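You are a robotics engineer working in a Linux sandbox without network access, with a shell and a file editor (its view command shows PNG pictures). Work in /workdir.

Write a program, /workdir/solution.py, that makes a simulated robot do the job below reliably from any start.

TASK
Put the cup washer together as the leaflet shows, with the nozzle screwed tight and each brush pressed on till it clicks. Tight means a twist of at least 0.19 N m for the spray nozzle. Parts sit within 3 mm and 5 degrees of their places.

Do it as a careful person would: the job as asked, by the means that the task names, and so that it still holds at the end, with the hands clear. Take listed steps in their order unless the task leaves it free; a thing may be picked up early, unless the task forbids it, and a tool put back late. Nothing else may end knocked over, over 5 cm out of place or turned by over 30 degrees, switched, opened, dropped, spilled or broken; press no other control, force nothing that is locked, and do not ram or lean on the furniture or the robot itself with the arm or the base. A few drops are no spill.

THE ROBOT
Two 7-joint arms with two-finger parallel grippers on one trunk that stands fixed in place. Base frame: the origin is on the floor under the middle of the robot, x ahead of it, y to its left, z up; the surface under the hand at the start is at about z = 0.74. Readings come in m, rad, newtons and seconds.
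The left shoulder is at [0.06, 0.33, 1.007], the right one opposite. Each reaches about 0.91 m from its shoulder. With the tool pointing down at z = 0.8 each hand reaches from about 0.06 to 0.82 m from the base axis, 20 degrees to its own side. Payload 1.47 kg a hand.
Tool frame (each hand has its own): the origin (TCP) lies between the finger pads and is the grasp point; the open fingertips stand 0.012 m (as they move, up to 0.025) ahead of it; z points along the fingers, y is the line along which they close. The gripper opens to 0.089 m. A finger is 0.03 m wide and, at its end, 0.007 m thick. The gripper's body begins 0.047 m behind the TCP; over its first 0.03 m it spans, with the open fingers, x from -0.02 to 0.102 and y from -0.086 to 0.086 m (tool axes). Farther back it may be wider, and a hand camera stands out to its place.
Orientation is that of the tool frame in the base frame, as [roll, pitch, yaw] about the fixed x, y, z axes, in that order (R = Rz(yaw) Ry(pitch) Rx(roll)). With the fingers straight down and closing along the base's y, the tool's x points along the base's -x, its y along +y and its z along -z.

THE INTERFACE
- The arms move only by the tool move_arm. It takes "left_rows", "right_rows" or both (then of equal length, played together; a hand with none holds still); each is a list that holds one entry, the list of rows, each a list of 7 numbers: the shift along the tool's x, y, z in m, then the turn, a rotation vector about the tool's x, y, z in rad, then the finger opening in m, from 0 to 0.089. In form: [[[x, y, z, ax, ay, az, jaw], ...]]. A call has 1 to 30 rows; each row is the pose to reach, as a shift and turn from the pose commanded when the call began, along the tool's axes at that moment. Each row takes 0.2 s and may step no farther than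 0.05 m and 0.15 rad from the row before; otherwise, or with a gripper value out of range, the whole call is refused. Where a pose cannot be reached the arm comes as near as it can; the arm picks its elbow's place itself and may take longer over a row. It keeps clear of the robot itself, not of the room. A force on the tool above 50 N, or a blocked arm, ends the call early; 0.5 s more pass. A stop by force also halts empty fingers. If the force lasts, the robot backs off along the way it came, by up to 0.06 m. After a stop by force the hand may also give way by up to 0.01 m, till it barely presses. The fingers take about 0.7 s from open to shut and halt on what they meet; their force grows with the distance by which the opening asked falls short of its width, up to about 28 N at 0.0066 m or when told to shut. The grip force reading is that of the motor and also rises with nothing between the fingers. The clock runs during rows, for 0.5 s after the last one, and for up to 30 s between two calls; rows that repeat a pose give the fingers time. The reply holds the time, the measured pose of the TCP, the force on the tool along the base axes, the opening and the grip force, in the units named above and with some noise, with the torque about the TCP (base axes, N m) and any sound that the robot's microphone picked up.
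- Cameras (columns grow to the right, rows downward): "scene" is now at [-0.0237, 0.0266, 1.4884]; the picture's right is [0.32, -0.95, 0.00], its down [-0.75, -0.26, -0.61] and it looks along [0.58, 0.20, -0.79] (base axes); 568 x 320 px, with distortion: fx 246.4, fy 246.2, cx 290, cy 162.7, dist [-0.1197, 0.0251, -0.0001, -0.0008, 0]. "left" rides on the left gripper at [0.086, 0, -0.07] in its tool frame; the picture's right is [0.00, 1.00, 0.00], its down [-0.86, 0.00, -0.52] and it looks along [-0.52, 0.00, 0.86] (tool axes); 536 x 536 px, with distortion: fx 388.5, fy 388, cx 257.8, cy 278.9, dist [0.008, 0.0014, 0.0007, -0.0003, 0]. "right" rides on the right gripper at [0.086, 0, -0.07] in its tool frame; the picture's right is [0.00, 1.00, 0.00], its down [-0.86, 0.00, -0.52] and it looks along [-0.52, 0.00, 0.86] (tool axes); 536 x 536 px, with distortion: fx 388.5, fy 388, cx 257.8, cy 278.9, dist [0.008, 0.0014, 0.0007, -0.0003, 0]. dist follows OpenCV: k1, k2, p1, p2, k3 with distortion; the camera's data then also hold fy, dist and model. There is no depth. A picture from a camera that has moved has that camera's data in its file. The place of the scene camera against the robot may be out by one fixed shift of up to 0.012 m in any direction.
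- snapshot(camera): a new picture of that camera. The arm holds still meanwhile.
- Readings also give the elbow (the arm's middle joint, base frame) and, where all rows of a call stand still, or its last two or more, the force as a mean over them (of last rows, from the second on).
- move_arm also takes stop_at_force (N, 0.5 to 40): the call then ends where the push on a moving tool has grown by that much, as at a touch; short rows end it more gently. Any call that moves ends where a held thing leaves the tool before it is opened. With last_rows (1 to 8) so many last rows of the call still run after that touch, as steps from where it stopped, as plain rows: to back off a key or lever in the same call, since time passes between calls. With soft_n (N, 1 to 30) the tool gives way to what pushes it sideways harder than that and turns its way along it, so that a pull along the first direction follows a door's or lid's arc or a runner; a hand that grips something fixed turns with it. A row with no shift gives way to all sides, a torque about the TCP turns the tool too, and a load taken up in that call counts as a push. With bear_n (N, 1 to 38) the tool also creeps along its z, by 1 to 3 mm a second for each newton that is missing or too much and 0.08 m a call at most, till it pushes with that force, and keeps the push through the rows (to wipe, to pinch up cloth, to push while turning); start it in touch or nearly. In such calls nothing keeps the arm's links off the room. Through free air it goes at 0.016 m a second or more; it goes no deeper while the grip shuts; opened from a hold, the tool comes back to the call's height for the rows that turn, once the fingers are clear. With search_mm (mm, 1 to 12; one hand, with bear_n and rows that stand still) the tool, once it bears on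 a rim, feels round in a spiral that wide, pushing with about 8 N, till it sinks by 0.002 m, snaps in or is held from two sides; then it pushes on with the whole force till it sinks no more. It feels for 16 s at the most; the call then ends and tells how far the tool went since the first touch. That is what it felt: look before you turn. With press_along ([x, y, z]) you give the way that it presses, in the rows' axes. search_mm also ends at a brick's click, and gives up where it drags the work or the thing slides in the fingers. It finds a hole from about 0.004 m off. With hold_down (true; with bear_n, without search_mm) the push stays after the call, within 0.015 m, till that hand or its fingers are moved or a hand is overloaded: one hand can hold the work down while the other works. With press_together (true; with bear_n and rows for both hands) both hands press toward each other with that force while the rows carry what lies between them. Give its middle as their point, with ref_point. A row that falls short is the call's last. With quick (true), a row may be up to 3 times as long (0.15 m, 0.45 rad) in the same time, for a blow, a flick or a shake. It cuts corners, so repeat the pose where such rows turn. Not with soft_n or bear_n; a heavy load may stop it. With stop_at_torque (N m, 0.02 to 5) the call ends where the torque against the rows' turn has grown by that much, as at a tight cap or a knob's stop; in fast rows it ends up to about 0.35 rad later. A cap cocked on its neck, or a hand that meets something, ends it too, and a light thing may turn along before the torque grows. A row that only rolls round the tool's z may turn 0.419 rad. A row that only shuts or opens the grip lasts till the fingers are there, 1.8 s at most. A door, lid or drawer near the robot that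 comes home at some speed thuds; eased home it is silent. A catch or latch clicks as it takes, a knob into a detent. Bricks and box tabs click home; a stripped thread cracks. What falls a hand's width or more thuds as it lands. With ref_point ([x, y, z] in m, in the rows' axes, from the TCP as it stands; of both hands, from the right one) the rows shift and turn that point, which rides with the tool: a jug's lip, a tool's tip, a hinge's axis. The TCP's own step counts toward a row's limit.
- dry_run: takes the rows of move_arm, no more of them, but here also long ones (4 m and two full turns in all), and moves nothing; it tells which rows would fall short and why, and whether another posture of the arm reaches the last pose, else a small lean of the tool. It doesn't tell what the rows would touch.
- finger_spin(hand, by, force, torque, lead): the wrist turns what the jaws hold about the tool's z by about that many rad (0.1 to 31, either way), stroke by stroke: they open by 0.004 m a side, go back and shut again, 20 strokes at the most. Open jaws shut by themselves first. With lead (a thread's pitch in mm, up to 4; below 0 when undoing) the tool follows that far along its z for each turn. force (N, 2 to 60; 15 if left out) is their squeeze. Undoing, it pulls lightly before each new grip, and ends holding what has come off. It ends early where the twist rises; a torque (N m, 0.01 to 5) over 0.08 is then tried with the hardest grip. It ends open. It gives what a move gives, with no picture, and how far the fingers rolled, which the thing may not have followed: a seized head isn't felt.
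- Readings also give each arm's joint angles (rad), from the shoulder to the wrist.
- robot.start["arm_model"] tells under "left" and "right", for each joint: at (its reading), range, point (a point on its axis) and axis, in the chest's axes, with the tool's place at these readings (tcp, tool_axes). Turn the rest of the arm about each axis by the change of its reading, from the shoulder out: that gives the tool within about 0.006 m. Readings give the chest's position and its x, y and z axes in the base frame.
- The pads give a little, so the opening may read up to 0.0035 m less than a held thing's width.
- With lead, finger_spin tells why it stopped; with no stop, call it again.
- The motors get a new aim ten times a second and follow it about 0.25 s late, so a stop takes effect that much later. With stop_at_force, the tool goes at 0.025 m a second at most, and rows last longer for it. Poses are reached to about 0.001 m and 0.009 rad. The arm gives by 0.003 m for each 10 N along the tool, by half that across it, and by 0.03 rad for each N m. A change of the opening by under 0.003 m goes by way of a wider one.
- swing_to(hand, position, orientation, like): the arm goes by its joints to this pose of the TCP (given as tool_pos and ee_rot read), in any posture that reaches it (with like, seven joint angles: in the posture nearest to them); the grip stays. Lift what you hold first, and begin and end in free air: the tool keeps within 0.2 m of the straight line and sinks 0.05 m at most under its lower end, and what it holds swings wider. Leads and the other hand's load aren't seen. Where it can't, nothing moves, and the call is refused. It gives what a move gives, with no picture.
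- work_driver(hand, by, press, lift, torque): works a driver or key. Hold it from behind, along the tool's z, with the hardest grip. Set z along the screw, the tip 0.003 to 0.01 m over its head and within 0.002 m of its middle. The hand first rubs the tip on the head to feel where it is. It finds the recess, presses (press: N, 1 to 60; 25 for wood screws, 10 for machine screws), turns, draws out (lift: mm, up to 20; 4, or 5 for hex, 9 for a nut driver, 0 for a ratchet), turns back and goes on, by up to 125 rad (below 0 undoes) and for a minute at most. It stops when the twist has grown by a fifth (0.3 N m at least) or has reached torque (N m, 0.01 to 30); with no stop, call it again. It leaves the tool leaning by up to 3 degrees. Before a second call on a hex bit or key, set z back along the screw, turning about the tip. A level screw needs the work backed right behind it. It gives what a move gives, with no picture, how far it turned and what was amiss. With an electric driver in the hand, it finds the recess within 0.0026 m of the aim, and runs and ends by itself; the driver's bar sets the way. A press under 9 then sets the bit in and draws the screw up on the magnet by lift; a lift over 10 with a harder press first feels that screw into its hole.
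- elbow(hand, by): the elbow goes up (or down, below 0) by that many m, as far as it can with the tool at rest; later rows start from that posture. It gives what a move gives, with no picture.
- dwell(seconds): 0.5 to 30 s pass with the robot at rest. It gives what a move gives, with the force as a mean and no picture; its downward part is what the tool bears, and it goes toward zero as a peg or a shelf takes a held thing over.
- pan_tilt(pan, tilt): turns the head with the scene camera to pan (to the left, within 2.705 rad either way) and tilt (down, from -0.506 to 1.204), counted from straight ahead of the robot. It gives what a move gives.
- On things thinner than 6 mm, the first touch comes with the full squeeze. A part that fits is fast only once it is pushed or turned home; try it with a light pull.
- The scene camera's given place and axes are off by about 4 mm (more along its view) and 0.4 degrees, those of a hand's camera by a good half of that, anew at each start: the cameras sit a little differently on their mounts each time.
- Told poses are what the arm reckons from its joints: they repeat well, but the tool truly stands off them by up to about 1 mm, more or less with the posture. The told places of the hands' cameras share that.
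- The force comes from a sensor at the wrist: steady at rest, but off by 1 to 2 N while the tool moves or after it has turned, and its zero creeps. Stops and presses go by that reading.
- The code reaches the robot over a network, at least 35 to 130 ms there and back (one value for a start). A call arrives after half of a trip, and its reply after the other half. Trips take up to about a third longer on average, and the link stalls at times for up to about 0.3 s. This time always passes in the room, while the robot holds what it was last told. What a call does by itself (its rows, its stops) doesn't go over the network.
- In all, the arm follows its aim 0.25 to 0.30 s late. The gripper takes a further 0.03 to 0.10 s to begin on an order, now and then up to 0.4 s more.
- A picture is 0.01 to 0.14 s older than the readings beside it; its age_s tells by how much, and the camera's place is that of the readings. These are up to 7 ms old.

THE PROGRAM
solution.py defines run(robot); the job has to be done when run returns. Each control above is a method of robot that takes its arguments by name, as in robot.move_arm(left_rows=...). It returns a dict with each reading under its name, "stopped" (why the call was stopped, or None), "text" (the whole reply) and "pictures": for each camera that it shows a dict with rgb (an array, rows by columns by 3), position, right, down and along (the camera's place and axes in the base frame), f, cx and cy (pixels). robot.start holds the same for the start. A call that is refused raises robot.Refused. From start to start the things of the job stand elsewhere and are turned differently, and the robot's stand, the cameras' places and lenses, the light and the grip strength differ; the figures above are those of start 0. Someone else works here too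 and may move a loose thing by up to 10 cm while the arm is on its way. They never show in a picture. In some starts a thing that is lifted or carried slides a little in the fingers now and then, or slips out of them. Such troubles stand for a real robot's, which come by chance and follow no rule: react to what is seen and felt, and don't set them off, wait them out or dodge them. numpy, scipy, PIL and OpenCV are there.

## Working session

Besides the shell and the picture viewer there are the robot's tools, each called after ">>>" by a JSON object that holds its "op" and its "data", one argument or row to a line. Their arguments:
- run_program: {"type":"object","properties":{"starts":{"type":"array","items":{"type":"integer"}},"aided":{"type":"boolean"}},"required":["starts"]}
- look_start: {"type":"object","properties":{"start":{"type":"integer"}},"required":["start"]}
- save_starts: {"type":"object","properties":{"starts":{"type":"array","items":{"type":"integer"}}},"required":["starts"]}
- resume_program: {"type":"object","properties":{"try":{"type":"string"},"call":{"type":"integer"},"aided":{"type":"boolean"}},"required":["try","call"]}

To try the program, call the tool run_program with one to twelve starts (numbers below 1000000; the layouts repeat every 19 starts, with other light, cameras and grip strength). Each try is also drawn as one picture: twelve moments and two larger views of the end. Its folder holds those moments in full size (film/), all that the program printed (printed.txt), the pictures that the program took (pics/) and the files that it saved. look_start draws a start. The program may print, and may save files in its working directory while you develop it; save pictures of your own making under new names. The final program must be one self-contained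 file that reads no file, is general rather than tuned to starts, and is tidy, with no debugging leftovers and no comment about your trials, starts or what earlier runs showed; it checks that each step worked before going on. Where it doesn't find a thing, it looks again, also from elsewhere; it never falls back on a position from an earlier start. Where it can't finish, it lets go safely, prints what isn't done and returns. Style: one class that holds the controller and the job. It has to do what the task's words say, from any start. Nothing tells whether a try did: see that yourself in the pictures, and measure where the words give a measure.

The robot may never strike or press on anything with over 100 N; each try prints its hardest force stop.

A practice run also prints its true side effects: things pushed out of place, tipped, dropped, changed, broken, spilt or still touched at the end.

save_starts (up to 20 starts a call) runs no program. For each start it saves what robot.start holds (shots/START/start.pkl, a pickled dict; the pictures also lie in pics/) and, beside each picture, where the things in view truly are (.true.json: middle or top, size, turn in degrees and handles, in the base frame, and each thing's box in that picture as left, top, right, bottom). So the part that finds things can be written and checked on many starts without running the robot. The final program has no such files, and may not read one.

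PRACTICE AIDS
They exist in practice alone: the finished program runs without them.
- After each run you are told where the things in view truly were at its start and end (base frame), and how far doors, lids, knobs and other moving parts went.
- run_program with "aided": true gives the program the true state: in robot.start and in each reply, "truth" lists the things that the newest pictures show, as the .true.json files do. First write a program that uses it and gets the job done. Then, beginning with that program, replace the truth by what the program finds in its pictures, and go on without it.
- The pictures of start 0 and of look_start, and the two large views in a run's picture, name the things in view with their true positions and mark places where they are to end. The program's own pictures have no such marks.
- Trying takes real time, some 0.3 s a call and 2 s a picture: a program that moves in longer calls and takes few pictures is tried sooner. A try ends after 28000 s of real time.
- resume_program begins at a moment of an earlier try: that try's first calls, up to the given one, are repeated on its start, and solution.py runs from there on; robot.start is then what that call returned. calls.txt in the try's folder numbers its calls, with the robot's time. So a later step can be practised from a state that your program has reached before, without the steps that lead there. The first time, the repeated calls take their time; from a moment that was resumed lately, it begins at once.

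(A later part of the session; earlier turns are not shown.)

```bash
cd /workdir; ls -la . src tmp runs | head -120; cat src/head.py
```

```text
.:
total 44
drwxr-xr-x  8 agent agent  4096 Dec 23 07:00 .
drwxr-xr-x 22 root  root   4096 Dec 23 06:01 ..
drwxr-xr-x  2 agent agent  4096 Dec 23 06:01 pics
drwxr-xr-x 24 agent agent  4096 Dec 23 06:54 runs
drwxr-xr-x 21 agent agent  4096 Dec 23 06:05 shots
-rw-r--r--  1 agent agent 12081 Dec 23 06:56 solution.py
drwxr-xr-x  2 agent agent  4096 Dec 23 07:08 src
drwxr-xr-x  3 agent agent  4096 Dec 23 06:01 start0
drwxr-xr-x  2 agent agent  4096 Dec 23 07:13 tmp

runs:
total 96
drwxr-xr-x 24 agent agent 4096 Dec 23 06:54 .
drwxr-xr-x  8 agent agent 4096 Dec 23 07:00 ..
drwxr-xr-x  3 agent agent 4096 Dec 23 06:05 002_start1
drwxr-xr-x  4 agent agent 4096 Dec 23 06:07 003_start1
drwxr-xr-x  4 agent agent 4096 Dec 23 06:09 004_start1
drwxr-xr-x  4 agent agent 4096 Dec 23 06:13 005_start1
drwxr-xr-x  4 agent agent 4096 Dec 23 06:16 006_start1
drwxr-xr-x  4 agent agent 4096 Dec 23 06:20 007_start1
drwxr-xr-x  4 agent agent 4096 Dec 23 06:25 008_start1
drwxr-xr-x  4 agent agent 4096 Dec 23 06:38 009_start3
drwxr-xr-x  4 agent agent 4096 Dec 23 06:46 010_start0
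drwxr-xr-x  4 agent agent 4096 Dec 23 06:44 010_start10
drwxr-xr-x  4 agent agent 4096 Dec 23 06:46 010_start11
drwxr-xr-x  4 agent agent 4096 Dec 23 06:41 010_start12
drwxr-xr-x  4 agent agent 4096 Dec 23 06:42 010_start13
drwxr-xr-x  4 agent agent 4096 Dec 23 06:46 010_start2
drwxr-xr-x  4 agent agent 4096 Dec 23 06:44 010_start4
drwxr-xr-x  4 agent agent 4096 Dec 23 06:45 010_start5
drwxr-xr-x  4 agent agent 4096 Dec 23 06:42 010_start6
drwxr-xr-x  4 agent agent 4096 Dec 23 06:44 010_start7
drwxr-xr-x  4 agent agent 4096 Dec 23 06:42 010_start8
drwxr-xr-x  4 agent agent 4096 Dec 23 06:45 010_start9
drwxr-xr-x  4 agent agent 4096 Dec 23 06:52 011_start6
drwxr-xr-x  4 agent agent 4096 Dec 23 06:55 012_start5

src:
total 32
drwxr-xr-x 2 agent agent 4096 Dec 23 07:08 .
drwxr-xr-x 8 agent agent 4096 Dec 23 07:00 ..
-rw-r--r-- 1 agent agent 4331 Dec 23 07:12 find.py
-rw-r--r-- 1 agent agent 3055 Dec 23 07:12 head.py
-rw-r--r-- 1 agent agent 8484 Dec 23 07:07 vision.py

tmp:
total 2756
drwxr-xr-x 2 agent agent    4096 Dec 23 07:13 .
drwxr-xr-x 8 agent agent    4096 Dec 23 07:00 ..
-rw-r--r-- 1 agent agent  576042 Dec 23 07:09 a.png
-rw-r--r-- 1 agent agent   11201 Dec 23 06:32 aided.py
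-rw-r--r-- 1 agent agent   12081 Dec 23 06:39 aided_sol.py
-rw-r--r-- 1 agent agent 2122981 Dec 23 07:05 b.png
-rw-r--r-- 1 agent agent    2916 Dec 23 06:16 base.py
-rw-r--r-- 1 agent agent    4172 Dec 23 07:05 cal.pkl
-rw-r--r-- 1 agent agent    2742 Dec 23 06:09 cam.py
-rw-r--r-- 1 agent agent    1865 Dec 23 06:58 col.py
-rw-r--r-- 1 agent agent      91 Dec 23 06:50 exp1.py
-rw-r--r-- 1 agent agent    1990 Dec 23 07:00 fing.py
-rw-r--r-- 1 agent agent    1157 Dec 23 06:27 kin.py
-rw-r--r-- 1 agent agent     416 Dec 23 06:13 last.py
-rw-r--r-- 1 agent agent     634 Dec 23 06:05 mont.py
-rw-r--r-- 1 agent agent     591 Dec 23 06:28 posts.json
-rw-r--r-- 1 agent agent     483 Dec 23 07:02 t1.py
-rw-r--r-- 1 agent agent     977 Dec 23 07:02 t2.py
-rw-r--r-- 1 agent agent    2281 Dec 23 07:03 t3.py
-rw-r--r-- 1 agent agent     811 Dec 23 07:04 t4.py
-rw-r--r-- 1 agent agent    1038 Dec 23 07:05 t5.py
-rw-r--r-- 1 agent agent    1518 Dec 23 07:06 t6.py
-rw-r--r-- 1 agent agent    1045 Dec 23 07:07 t7.py
-rw-r--r-- 1 agent agent    1204 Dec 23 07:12 t8.py
-rw-r--r-- 1 agent agent     906 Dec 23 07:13 t9.py
-rw-r--r-- 1 agent agent    2462 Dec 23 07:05 vt.py
"""Puts the cup washer together: strainer, star, nozzle, then the three brushes."""

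from types import SimpleNamespace

import cv2
import numpy as np
from scipy.ndimage import distance_transform_edt, gaussian_filter1d, map_coordinates
from scipy.spatial.transform import Rotation

TABLE = 0.74
UP = np.array([0.0, 0.0, 1.0])
DOWNWARD = np.diag([1.0, -1.0, -1.0])


def turn(vector):
    return Rotation.from_rotvec(vector).as_matrix()


def pose(position, axes=None, yaw=0.0):
    return SimpleNamespace(p=np.array(position, float), R=turn(yaw * UP) if axes is None else axes)


def placed(frame, points):
    return frame.p + np.asarray(points) @ frame.R.T


def yaw_of(frame):
    return np.arctan2(frame.R[1, 0], frame.R[0, 0])


def ramp(value, low, high):
    return np.clip((value - low) / (high - low), 0.0, 1.0)


def block(xs, ys, zs):
    return np.array([[x, y, z] for x in xs for y in ys for z in zs], float)


def lathe(*rings):
    """Corner points of a round convex body, from (radius, height) pairs."""
    angles = np.linspace(0, 2 * np.pi, 32, endpoint=False)
    return np.array([[r * np.cos(a), r * np.sin(a), z] for r, z in rings for a in angles])


def fingertip(opening):
    """How far the fingertips stand ahead of the TCP."""
    return np.interp(opening, [0.024, 0.035, 0.05, 0.07, 0.089], [0.0252, 0.0244, 0.0228, 0.0185, 0.012])


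# Each thing is a set of convex solids in its own frame, whose origin lies under its axis.
# "solids" give the outline that is fitted in the feature "look"; "hides" only cover things.
STAR_ARM = np.r_[block([0.011], [-0.0048, 0.0048], [0.0, 0.0102]), block([0.0429], [-0.0034, 0.0034], [0.0, 0.0065])]
PLATE = SimpleNamespace(
    name="base", colour="pale", level=0.016, cell=0.004, turns=np.arange(0, 180, 3), look="bright", sill=0.0134,
    solids=[np.vstack([block([-0.0593 + inset, 0.2357 - inset], [inset - 0.0576, 0.0576 - inset], [z])
                       for inset, z in ((0, 0), (0, 0.0135), (0.0007, 0.0153), (0.0025, 0.016))])],
    hides=[lathe((0.053, 0.016), (0.053, 0.033))] + [block([0.074, 0.102], [s * 0.055, s * 0.085], [0.008]) for s in (1, -1)])
REST = SimpleNamespace(
    name="brush rest", colour="wood", level=0.016, cell=0.002, turns=np.arange(0, 180, 3),
    look="grain", sill=0.0, solids=[block([-0.125, 0.125], [-0.03, 0.03], [0.016])], hides=[])
STRAINER = SimpleNamespace(
    name="strainer", colour="dots", level=0.003, cell=0.001, turns=[0],
    look="dots", sill=0.0, solids=[lathe((r, 0.003)) for r in (0.0185, 0.0265, 0.0345, 0.0405)],
    hides=[lathe((0.0125, 0.0), (0.0125, 0.016))])
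STAR = SimpleNamespace(
    name="star", colour="red", level=0.007, cell=0.002, turns=np.arange(0, 60, 5),
    look="red", sill=0.0, hides=[],
    solids=[lathe((0.0122, 0.0), (0.0122, 0.016))] + [STAR_ARM @ turn(k * np.pi / 3 * UP) for k in range(6)])
NOZZLE = SimpleNamespace(
    name="nozzle", height=0.022, colour="brass", level=0.013, cell=0.001, turns=[0],
    look="brass", sill=0.0, solids=[lathe((0.0124, 0.0), (0.0124, 0.0115), (0.006, 0.022))], hides=[])
```

```bash
cd /workdir; cat src/vision.py src/find.py
```

```text
    # ------------------------------------------------------------------ pictures

    def view_of(self, picture, tool, opening):
        """Bundle a hand camera's picture with its geometry and the area that the fingers cover."""
        u, _, v = np.linalg.svd(np.array([picture["right"], picture["down"], picture["along"]], float))
        view = SimpleNamespace(
            rgb=cv2.GaussianBlur(np.float32(picture["rgb"]), (0, 0), 0.7), looks={}, tool=tool,
            place=np.array(picture["position"], float), axes=u @ v, dist=picture.get("dist", [0.0] * 5),
            focal=np.array([picture["f"], picture.get("fy", picture["f"])]),
            centre=np.array([picture["cx"], picture["cy"]]))
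        half, tip = opening / 2, fingertip(opening)
        finger = [block([-0.0155, 0.0155], [half, half + 0.0075], [tip, tip - 0.02]),
                  block([-0.0155, 0.0155], [half, half + 0.0125], [tip - 0.016, tip - 0.06]),
                  np.r_[block([-0.016, 0.016], [half, half + 0.02], [tip - 0.042]),
                        block([-0.02, 0.02], [min(half, 0.012), half + 0.04], [-0.05])]]
        view.fingers = self.shadow(view, [placed(tool, part * [1, side, 1]) for part in finger for side in (1, -1)])
        return view

    def camera(self, view, mount=None):
        """The camera's place and axes, corrected for how it sits on its mount."""
        mount = self.mount if mount is None else mount
        return view.place + view.tool.R @ mount[:3], view.axes @ turn(view.tool.R @ mount[3:]).T

    def project(self, view, points, mount=None):
        place, axes = self.camera(view, mount)
        local = (np.asarray(points) - place) @ axes.T
        flat = np.clip(local[..., :2] / np.maximum(local[..., 2:], 1e-3), -6, 6)
        x, y = flat[..., 0], flat[..., 1]
        k1, k2, p1, p2, k3 = view.dist
        square = np.minimum(x * x + y * y, 1.5)
        gain = 1 + square * (k1 + square * (k2 + square * k3)) + 2 * (p1 * y + p2 * x)
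        return np.stack([x * gain + p2 * square, y * gain + p1 * square], -1) * view.focal + view.centre

    def shadow(self, view, solids):
        """The pixels that these convex solids cover."""
        mask = np.zeros(view.rgb.shape[:2], np.float32)
        for solid in solids:
            cv2.fillConvexPoly(mask, cv2.convexHull(np.int32(np.round(16 * self.project(view, solid)))), 1, shift=4)
        return mask

    @staticmethod
    def sample(image, pixels, outside=0.0):
        return map_coordinates(image, [pixels[..., 1], pixels[..., 0]], order=1, cval=outside)

    def balance(self, view):
        """Take the light's colour cast from the green table top."""
        red, green, blue = np.log(view.rgb + 6).transpose(2, 0, 1)
        table = (green - (red + blue) / 2 > 0.08) & (np.abs(red - blue) < 0.5) & (green > np.log(50))
        if table.sum() > 2000:
            self.cast = float(np.median((red - blue)[table])) / 2

    def look(self, view, name):
        """A feature picture that is high on one kind of surface."""
        if name not in view.looks:
            red, green, blue = np.log(view.rgb + 6).transpose(2, 0, 1)
            red, blue = red - green - self.cast, blue - green + self.cast
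            lit = ramp(view.rgb.max(2), 12, 30)
            grey = view.rgb.mean(2)
            neutral = ramp(np.abs(red - blue), 0.3, 0.18) * ramp(red + blue, 0.3, 0.15)
            view.looks[name] = np.float32({
                "table": lambda: ramp(red + blue, -0.06, -0.14) * ramp(np.abs(red - blue), 0.36, 0.24) * lit,
                "pale": lambda: ramp(red + blue, -0.17, -0.05) * neutral * ramp(grey, 40, 90),
                "bright": lambda: (view.rgb @ [1, -0.8, 1]) / 150,
                "wood": lambda: ramp(red, 0.0, 0.13) * ramp(red, 0.5, 0.35) * ramp(blue, 0.0, -0.1) * lit,
                "grain": lambda: (view.rgb @ [1.5, -1, 0]) / 100,
                "red": lambda: ramp(red, 0.1, 0.5) * ramp(blue + 0.5 * red, -0.2, 0.05) * lit,
                "brass": lambda: ramp(red - blue, 0.25, 0.75) * ramp(blue + 0.5 * red, 0.0, -0.2) * lit,
                "blue": lambda: ramp(blue - red, 0.25, 0.7) * lit,
                "dots": lambda: ramp(cv2.morphologyEx(np.log(grey + 6), cv2.MORPH_BLACKHAT, np.ones((17, 17))), 0.1, 0.8),
            }[name]())
        return view.looks[name]

    # ------------------------------------------------------------------ fitting shapes to pictures

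    def outline(self, view, shape, frame, covers):
        """Points of the shape's visible outline in its own frame, and their outward normals in the picture."""
        points, onward = [], []
        for solid in shape.solids:
            hull = cv2.convexHull(np.float32(self.project(view, placed(frame, solid))), returnPoints=False)[:, 0]
            corners = solid[np.r_[hull, hull[0]]]
            along = np.r_[0, np.cumsum(np.linalg.norm(np.diff(corners, axis=0), axis=1))]
            stations = np.arange(0, along[-1] - 1e-4, 0.001)
            points.append(np.stack([np.interp(stations, along, c) for c in corners.T], 1))
            onward.append(np.stack([np.interp(stations + 1e-4, along, c) for c in corners.T], 1))
        points, onward = np.vstack(points), np.vstack(onward)
        pixels = self.project(view, placed(frame, points))
        tangents = self.project(view, placed(frame, onward)) - pixels
        normals = tangents[:, ::-1] * [1, -1] / (np.linalg.norm(tangents, axis=1, keepdims=True) + 1e-9)
        hidden = view.fingers + self.shadow(view, [placed(frame, s) for s in shape.hides] + list(covers))
        seen = sum(self.sample(hidden, pixels + k * normals, 1.0) for k in (-3, 0, 3)) < 0.5
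        seen &= points[:, 2] >= shape.sill
        if shape.look != "dots":
            seen &= self.sample(self.shadow(view, [placed(frame, s) for s in shape.solids]), pixels + 2.5 * normals) < 0.5
        return points[seen], pixels[seen], normals[seen]

    def edges(self, view, shape, frame, covers, reach):
        """Search the picture along the outline's normals, up to reach pixels to either side."""
        points, pixels, normals = self.outline(view, shape, frame, covers)
        steps = np.arange(-reach - 4, reach + 4.1, 0.25)
        profiles = self.sample(self.look(view, shape.look), pixels[:, None] + steps[:, None] * normals[:, None])
        if shape.look == "dots":
            response = gaussian_filter1d(profiles, 6, axis=1) - 1.4 * gaussian_filter1d(profiles, 24, axis=1) / 2
        else:
            response = -16 * gaussian_filter1d(profiles, 4, axis=1, order=1)
        best = np.argmax(response * ramp(np.abs(steps), 2.5 * reach, 0.5 * reach) * (np.abs(steps) <= reach), axis=1)
        strength = ramp(response[np.arange(len(best)), best], 0.08, 0.4)
        bleed = 0.5 if shape.look in ("red", "brass", "blue") else 0.0
        return points, normals, pixels + (steps[best, None] - bleed) * normals, strength

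    def fit(self, views, shape, frame, slack, covers=(), reaches=(12, 7, 4, 3, 3), calibrate=False):
        """Refine a pose, within its slack (three shifts, three turns); also tell what share of the outline fits."""
        scale = np.r_[slack, np.repeat([0.002, 0.004], 3) * calibrate]
        mount, change = self.mount, np.zeros(12)

        def guess(values):
            values = values * scale
            return pose(frame.p + values[:3], turn(values[3:6]) @ frame.R), mount + values[6:]

        def misses(values):
            moved, seat = guess(values)
            return np.concatenate([((self.project(view, placed(moved, points), seat) - found) * normals).sum(1)
                                   for view, (points, normals, found, _) in zip(views, marks)])

        for reach in reaches:
            moved, self.mount = guess(change)
            marks = [self.edges(view, shape, moved, covers, reach) for view in views]
            strength = np.concatenate([mark[3] for mark in marks])
            for _ in range(4):
                miss = misses(change)
                slopes = np.stack([(misses(change + 0.01 * e) - miss) * 100 if s else 0 * miss
                                   for e, s in zip(np.eye(12), scale)], 1)
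                weighted = slopes.T * 0.3 * strength / (1 + (4 * miss / reach) ** 2)
                change = change - np.linalg.solve(weighted @ slopes + np.eye(12), weighted @ miss + change)
        moved, self.mount = guess(change)
        moved.quality = float(np.sum(strength * (np.abs(misses(change)) < 1.5)) / max(len(strength), 25))
        return moved

    # ------------------------------------------------------------------ finding things

    def top_view(self, views, look, centre, half, level, cell):
        """A feature as seen from straight above at one height: the grid, its highest value, and where it was seen."""
        steps = np.arange(-half, half, cell)
        grid = np.stack(np.meshgrid(centre[0] + steps, centre[1] + steps, [TABLE + level], indexing="ij"), -1)[:, :, 0]
        value, seen = np.zeros((2, len(steps), len(steps)), np.float32)
        for view in views:
            pixels = self.project(view, grid)
            clear = self.sample(1 - view.fingers, pixels)
            value, seen = np.maximum(value, clear * self.sample(self.look(view, look), pixels)), np.maximum(seen, clear)
        return grid, value, seen

    @staticmethod
    def stencil(shape, yaw):
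        """The shape's footprint and the border around it, as two averaging kernels."""
        size = int(np.ceil((max(np.linalg.norm(s[:, :2], axis=1).max() for s in shape.solids) + 0.014) / shape.cell))
        inside = np.zeros((2 * size + 1, 2 * size + 1), np.float32)
        for solid in shape.solids:
            flat = (solid @ turn(yaw * UP).T)[:, 1::-1] / shape.cell + size
            hull = cv2.convexHull(np.int32(np.round(16 * flat)))
            if shape is STRAINER:
                cv2.polylines(inside, [hull], True, 1, 2, shift=4)
            else:
                cv2.fillConvexPoly(inside, hull, 1, shift=4)
        gap = distance_transform_edt(inside == 0) * shape.cell
        border = np.float32((gap > 0) & (gap < 0.0035) if shape is STRAINER else (gap > 0.003) & (gap < 0.013))
        return inside / inside.sum(), border / border.sum()

    def seek(self, views, shape, centre, half, lift=0.0, shun=()):
        """The level pose near centre at which the shape's footprint best matches its colour, with a score up to 1."""
        grid, value, seen = self.top_view(views, shape.colour, centre, half, shape.level + lift, shape.cell)
        allowed = np.ones(value.shape, bool)
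        for spot in shun:
            allowed &= np.linalg.norm(grid[..., :2] - spot[:2], axis=2) > 0.025
        best = pose(centre)
        best.score = -1.0
        for yaw in np.radians(shape.turns):
            inside, border = self.stencil(shape, yaw)
            within = cv2.filter2D(value, -1, inside, borderType=cv2.BORDER_CONSTANT)
            around = cv2.filter2D(value + 0.1 * (1 - seen), -1, border, borderType=cv2.BORDER_CONSTANT)
            if shape is STRAINER:
                score = 1.5 * (within - around) / (within + around + 0.08)
            else:
                score = within - around * (3 if shape is NOZZLE else 1)
            index = np.unravel_index(np.argmax(score * allowed), score.shape)
            if score[index] > best.score:
                best = pose([*grid[index][:2], TABLE + lift], yaw=yaw)
                best.score = float(score[index])
        return best

    def orifice(self, view, frame):
        """Shift a nozzle's pose sideways onto its dark spray hole; the hole's contrast becomes the pose's quality."""
        top = placed(frame, [0, 0, NOZZLE.height])
        steps = np.arange(-0.008, 0.00801, 0.0002)
        grid = top + steps[:, None, None] * frame.R[:, 0] + steps[None, :, None] * frame.R[:, 1]
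        patch = np.log(self.sample(view.rgb[..., :2].mean(2), self.project(view, grid)) + 6)
        core = cv2.GaussianBlur(patch, (0, 0), 3)
        rim = [np.roll(core, (int(round(13 * np.cos(a))), int(round(13 * np.sin(a)))), (0, 1))
               for a in np.arange(12) * np.pi / 6]
        near = np.hypot(steps[:, None], steps[None, :]) < 0.005
        contrast = ((np.min(rim, 0) + np.mean(rim, 0)) / 2 - core) * near
        index = np.unravel_index(np.argmax(contrast), contrast.shape)
        moved = pose(frame.p + grid[index] - top, frame.R)
        moved.quality = float(ramp(contrast[index], 0.05, 0.35) * ramp(frame.quality, 0.05, 0.25))
        return moved

    def measure(self, view, shape, frame, slack):
        """Fit a small part in a close picture; the quality runs from 0 to 1."""
        found = self.fit([view], shape, frame, slack)
        if shape is STRAINER:
            found.quality = min(1.0, found.quality / 0.4)
        return self.orifice(view, found) if shape is NOZZLE else found
```

```bash
cd /workdir; cat solution.py
```

```text
import numpy as np, cv2, json
from scipy.spatial.transform import Rotation
rad=np.radians
TABLE=0.74
UP=np.array([0,0,1.])
def attitude(heading,tilt=0.):
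    return Rotation.from_euler('ZY',[heading,-tilt]).as_matrix()@np.diag([1.,-1,-1])
def tip(w): return np.interp(w,[0,0.024,0.035,0.05,0.07,0.089],[0.025,0.0252,0.0244,0.0228,0.0185,0.012])
POSTS=[[0.466, 0.49, 0.5745, 0.403], [0.32, 0.387, 0.5245, 0.303], [0.401, 0.47, 0.5745, 0.403], [0.535, 0.443, 0.6745, 0.353], [0.519, 0.304, 0.6745, 0.303], [0.348, 0.4, 0.5745, 0.303], [0.423, 0.481, 0.6245, 0.403], [0.459, 0.38, 0.6245, 0.353], [0.455, 0.487, 0.6245, 0.403], [0.423, 0.431, 0.5745, 0.353], [0.474, 0.403, 0.6245, 0.303], [0.515, 0.404, 0.6745, 0.353], [0.387, 0.377, 0.5745, 0.353], [0.456, 0.526, 0.6245, 0.403], [0.481, 0.41, 0.6745, 0.353], [0.462, 0.385, 0.6245, 0.303], [0.531, 0.532, 0.6745, 0.453], [0.45, 0.415, 0.6245, 0.353], [0.379, 0.456, 0.5245, 0.353]]
class J:
    def __init__(s,robot):
        s.robot=robot; s.state=robot.start; s.jaw={'left':0.089,'right':0.089}; s.aim={}; s.k=0
        for h in s.jaw: s.aim[h]=s.pose(h)
        s.T={}; s.upd(robot.start)
    def upd(s,o):
        if 'truth' in o: s.truth=o['truth']
    def call(s,n,**k):
        s.state=getattr(s.robot,n)(**k); s.upd(s.state)
        ex=[l[:150] for l in s.state['text'].split('\n') if not l.startswith(('time_s','left_','right_','chest','head','stops so far')) and 'joints allow' not in l and 'changed by as much' not in l]
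        if ex: print('   !',s.state['time_s'],ex)
        e=s.state['left_elbow']; s.minel=min(getattr(s,'minel',9),e[2]); s.maxely=max(getattr(s,'maxely',-9),e[1]); s.j7=max(getattr(s,'j7',0),abs(s.state['left_joint angles'][6])) if s.state['time_s']>12 else 0
        return s.state
    def pose(s,h):
        return np.array(s.state[h+'_tool_pos']),Rotation.from_euler('xyz',s.state[h+'_ee_rot']).as_matrix()
    def angles(s,h,R):
        fore=s.pose(h)[0]-0.247*R[:,2]-s.state[h+'_elbow']
        guess=np.arctan2(fore[1],fore[0])+s.state[h+'_joint angles'][6]*(1 if h=='left' else -1)
        hd=np.arctan2(R[0,1],-R[1,1]); hd+=2*np.pi*np.round((guess-hd)/(2*np.pi))
        return hd,np.arctan2(R[2,0],-R[2,2])
    def move(s,h,pos=None,heading=None,tilt=None,jaw=None,step=0.04,hold=1,**k):
        p0,R0=s.aim[h]; h0,t0=s.angles(h,R0)
        a=np.r_[p0,h0,t0]; b=a.copy()
        if pos is not None: b[:3]=pos
        if heading is not None: b[3]=heading
        if tilt is not None: b[4]=tilt
        if jaw is not None: s.jaw[h]=jaw
        n=int(np.ceil(max(1,np.linalg.norm((b-a)[:3])/step,np.linalg.norm((b-a)[3:])/0.13)))
        way=[a+(b-a)*i/n for i in range(1,n+1)]+[b]*hold
        while way:
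            cnt=30 if abs(b[3]-a[3])<2.8 else 20
            part,way=way[:cnt],way[cnt:]
            p0,R0=s.aim[h]
            rows=[[*(R0.T@(w[:3]-p0)),*Rotation.from_matrix(R0.T@attitude(*w[3:])).as_rotvec(),s.jaw[h]] for w in part]
            o=s.call('move_arm',**{h+'_rows':[np.array(rows).tolist()]},**k)
            s.aim[h]=(part[-1][:3],attitude(*part[-1][3:]))
            if o['stopped'] or 'out of reach' in o['text']:
                s.aim[h]=s.pose(h); return False
        if np.linalg.norm(s.pose(h)[0]-s.aim[h][0])>0.002:
            print('   resync',np.round(s.pose(h)[0]-s.aim[h][0],4)); s.aim[h]=s.pose(h)
        return True
    def still(s,h,n=1,jaw=None,**k):
        if jaw is not None: s.jaw[h]=jaw
        o=s.call('move_arm',**{h+'_rows':[[[0,0,0,0,0,0,s.jaw[h]]]*n]},**k)
        if k: s.aim[h]=s.pose(h)
        return o
    def snap(s,c,tag):
        o=s.robot.snapshot(camera=c); s.upd(o); p=o['pictures'][c]; s.k+=1
        cv2.imwrite(f'd{s.k:03d}_{tag}.png',p['rgb'][:,:,::-1])
        d={k:(np.asarray(v).tolist()) for k,v in p.items() if k!='rgb'}
        d.update(truth=o['truth'],tool=s.state[c+'_tool_pos'],rot=s.state[c+'_ee_rot'],width=s.state[c+'_gripper_width'],post=s.post.tolist())
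        json.dump(d,open(f'd{s.k:03d}_{tag}.json','w'))
    def get(s,name,near=None):
        c=[t for t in s.truth if t['name']==name]
        if near is not None: c.sort(key=lambda t:np.linalg.norm(np.array(t['centre'][:2])-near[:2]))
        return c[0] if c else None
    def stretch(s,h,p,R):
        w=p-0.2467*R[:,2]-[0.06,0.33 if h=='left' else -0.33,1.007]
        al=w@R[:,2]; return np.hypot(al,np.linalg.norm(w-al*R[:,2])-0.0767)
    def clearance(s,p,R,jaw,cyl):
        w=jaw/2
        S=[(x,sg*y,z,r) for sg in(1,-1) for x,y,z,r in((0.01,w+0.003,0.018,0.006),(-0.01,w+0.003,0.018,0.006),(0.006,w+0.01,-0.01,0.012),(-0.006,w+0.01,-0.01,0.012),(0,w+0.024,-0.04,0.018),(0,w+0.022,-0.065,0.02),(0,0.028,-0.11,0.04),(0.087,0.008,-0.062,0.016),(0.055,0.008,-0.062,0.016),(0.08,0.005,-0.09,0.022))]
        S+=[(0,0,-0.15,0.045),(0,0,-0.2,0.05),(0,0,-0.26,0.055)]
        S=np.array(S); P=p+S[:,:3]@R.T
        d=[s.post[1]+0.197-P[:,1]]
        d.append(np.where(P[:,1]>s.post[1]-0.31,(s.post[0]+0.12+(P[:,2]-TABLE)*0.5-P[:,0])*0.9,1))
        for x,y,r,top in cyl:
            a=np.hypot(P[:,0]-x,P[:,1]-y)-r; b=P[:,2]-top
            d.append(np.where((a<0)&(b<0),np.maximum(a,b),np.hypot(np.maximum(a,0),np.maximum(b,0))))
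        return (np.array(d)-S[:,3]).min()
    def plan(s,h,pt,ahead,jaw,cyl,prefer,tilts=(0,10,20,30),rise=0.1):
        best=None; az=np.arctan2(pt[1]-0.33,pt[0]-0.06)
        for t in rad(tilts):
            for hd in az+rad(np.arange(-130,151,10)):
                R=attitude(hd,t); p=pt-ahead*R[:,2]
                if max(s.stretch(h,p,R),s.stretch(h,p+rise*UP,R))>0.632: continue
                c=s.clearance(p,R,jaw,cyl)
                cost=100*max(0,0.025-c)+2*t+0.1*abs(hd-prefer)
                if best is None or cost<best[0]: best=(cost,hd,t,c)
        print('  plan',np.round(np.degrees(best[1:3])),round(best[3],3)); return best[1:3]
    def cyls(s,skip=None):
        c=[(*b['centre'][:2],0.0245,b['foot_top_z'][1]) for b in s.brushes if b is not skip]
        return c+[(*s.post,0.012,0.815)]
    def travel(s,h,p,hd,t,z,jaw=None):
        q=s.aim[h][0]
        if q[2]<z-0.002: s.move(h,[q[0],q[1],z],hold=0)
        s.move(h,[p[0],p[1],max(z,p[2])],hd,t,jaw)
        if p[2]<z: s.move(h,p)
    def rep(s,tag,name):
        t=s.get(name,s.pose('left')[0]); p,R=s.pose('left')
        print('  ',tag,s.state['time_s'],'tcp',p,'w',s.state['left_gripper_width'],'g',s.state['left_grip_force'],'rel',t and np.round(R.T@(t['centre']-p),4),t and (t['centre'],t['yaw'],t['tilt']))
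    def small(s,name,gz,jaw,seat,pr):
        L='left'; print(name); tag=name.split()[1]
        t=s.known[name]
        for k in range(3):
            pt=np.r_[t['centre'][:2],TABLE+gz]
            hd,tl=s.plan(L,pt,0.025,jaw,s.cyls(),pr,rise=0.08)
            p=pt-0.025*attitude(hd,tl)[:,2]
            s.travel(L,p+0.08*UP,hd,tl,0.96,jaw); s.snap(L,tag+'_hover')
            t=s.get(name) or t
            if np.linalg.norm(t['centre'][:2]-pt[:2])>0.002: print('  MOVED',pt,t); continue
            s.move(L,p+0.022*UP); s.snap(L,tag+'_near')
            t=s.get(name) or t
            if np.linalg.norm(t['centre'][:2]-pt[:2])>0.002: print('  MOVED near',pt,t); continue
            break
        s.move(L,p,step=0.004,stop_at_force=5); s.still(L,1,0.0); s.snap(L,tag+'_grip'); s.rep('grip',name)
        rel=s.get(name)['centre'][:2]-s.pose(L)[0][:2]
        s.move(L,p+0.075*UP,step=0.02); s.snap(L,tag+'_lift'); s.rep('lift',name)
        far=pt[1]<s.post[1]-0.22
        hd2=rad(-90) if hd<0 else rad(90)
        if tag=='star': hd2=hd+rad((90-t['yaw']+30)%60-30); hd2+=np.round((rad(-90 if hd<0 else 90)-hd2)/rad(60))*rad(60)
        if tag=='nozzle': hd2=rad(90)
        if tl>0: hd2=rad(0)
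        off=attitude(hd2,tl)[:,2]*0.025
        top=np.r_[s.post,0.803+gz]-off
        s.travel(L,top+0.01*UP,hd2,tl,0.96 if far else 0.84); s.snap(L,tag+'_over'); s.rep('over',name)
        t=s.get(name)
        if s.state['left_gripper_width']<0.015 or t is None: print('  LOST'); return False
        top[:2]+=s.post-t['centre'][:2]
        s.move(L,top+0.004*UP)
        s.move(L,top-(0.803-seat+0.002)*UP,step=0.002,stop_at_force=3.5); s.snap(L,tag+'_down'); s.rep('down',name)
        if tag=='nozzle':
            if tl>0: s.still(L,1,0.04); s.move(L,s.aim[L][0]+0.03*UP); s.move(L,np.r_[s.post,0.85],rad(90),0); s.move(L,np.r_[s.post,0.825])
            for i in range(7):
                if s.aim[L][0][2]<0.8215: s.move(L,[*s.aim[L][0][:2],0.8215])
                o=s.call('finger_spin',hand=L,by=10.0,force=15,torque=0.26,lead=1.5); s.aim[L]=s.pose(L); s.rep('spin',name); s.rep('    ','rinser star')
                if o['stopped'] or 'stopped' in o['text']: break
        s.still(L,1,0.04); s.move(L,s.aim[L][0]+0.09*UP); s.snap(L,tag+'_done'); s.rep('done',name)
        return True
    def brush(s,b,peg,hd2):
        L='left'; name=b['name']; print(name); tag=name.split()[0]
        for k in range(3):
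            top=b['foot_top_z'][1]; pt=np.r_[b['centre'][:2],top-0.022]
            hd,tl=s.plan(L,pt,0.0,0.08,s.cyls(b),rad(-20),rise=0.06)
            s.travel(L,pt+0.07*UP,hd,tl,0.96,0.08); s.snap(L,tag+'_hover')
            t=s.get(name,pt) or b
            if np.linalg.norm(t['centre'][:2]-pt[:2])>0.002: print('  MOVED',pt,t); b.update(t); continue
            break
        s.move(L,pt,step=0.01); s.snap(L,tag+'_near'); s.still(L,1,0.0); s.snap(L,tag+'_grip'); s.rep('grip',name)
        s.move(L,pt+0.03*UP,step=0.006); s.snap(L,tag+'_lift'); s.rep('lift',name)
        if hd2 is None: hd2=hd
        P=np.r_[s.post+[0,-0.0875-0.0575*peg],pt[2]]
        s.travel(L,P+0.028*UP,hd2,tl,pt[2]+0.04 if tag=='tall' else pt[2]+0.17); s.snap(L,tag+'_over'); s.rep('over',name)
        t=s.get(name,P)
        if s.state['left_gripper_width']<0.03 or t is None: print('  LOST'); return False
        s.move(L,P-0.002*UP,step=0.002,stop_at_force=4); s.rep('down',name)
        s.still(L,6,bear_n=12,press_along=(attitude(hd2,tl).T@-UP).tolist()); s.snap(L,tag+'_down'); s.rep('press',name)
        s.still(L,1,0.07); s.move(L,P+0.1*UP); s.snap(L,tag+'_done'); s.rep('done',name)
        b['centre']=P.tolist()
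        return True
    def run(s):
        L='left'
        st=s.get('round strainer')['centre']
        s.post=np.array(min(POSTS,key=lambda r:np.hypot(r[0]-st[0],r[1]-st[1]))[2:])
        p=s.aim['right'][0]; s.move('right',[p[0],p[1],max(p[2],1.05)],hold=0)
        s.move('right',[0.36,-0.42,1.1],rad(120)*np.sign(s.angles('right',s.aim['right'][1])[0]),0)
        p=s.aim[L][0]; s.move(L,[p[0],min(p[1]-0.04,0.33),1.1],hold=0)
        s.known={}; seen={}
        for P in ([0.48,0.28,1.12],[s.post[0]-0.09,s.post[1]-0.03,1.12],[s.post[0]-0.09,s.post[1]-0.32,1.12]):
            s.move(L,P,0,rad(20)); s.snap(L,'survey')
            for t in s.truth: seen[t['name'],tuple(t['centre'])]=t; s.known[t['name']]=t
        s.brushes=sorted([t for t in seen.values() if t['name'] in('tall brush','short brush')],key=lambda t:-t['centre'][0])
        print('post',s.post,[(t['name'],t['centre']) for t in seen.values() if 'plug' not in t['name']])
        s.move(L,np.r_[s.post,1.0],rad(-120),0)
        for hd in (-120,-30,60,140):
            s.move(L,np.r_[s.post,0.90],rad(hd),0); s.snap(L,'base')
        ok=s.small('round strainer',0.0045,0.042,0.760,rad(-90)) and s.small('rinser star',0.0098,0.036,0.776,rad(-90)) and s.small('spray nozzle',0.002,0.044,0.796,rad(90))
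        ok=ok and s.brush(s.brushes[0],1,None) and s.brush(s.brushes[1],0,rad(90)) and s.brush(s.brushes[2],2,rad(-90))
        if not ok:
            s.move(L,s.aim[L][0]*[1,1,0]+1.0*UP,jaw=0.089); 
        s.move(L,[s.post[0]-0.09,s.post[1]-0.15,1.12],0,rad(20),0.089); s.snap(L,'end')
        print('END',ok,'elbow',s.minel,s.maxely,'J7',s.j7,[(t['name'],t['centre'],t['yaw'],t['tilt']) for t in s.truth if 'plug' not in t['name']] if not ok else '')
def run(robot):
    import sys,io
    out=sys.stdout; sys.stdout=open('log.txt','w')
    try: J(robot).run()
    finally:
        sys.stdout.close(); sys.stdout=out
    print(''.join(l[:200] for l in open('log.txt') if 'MOVED' in l or 'LOST' in l or 'END' in l))
```

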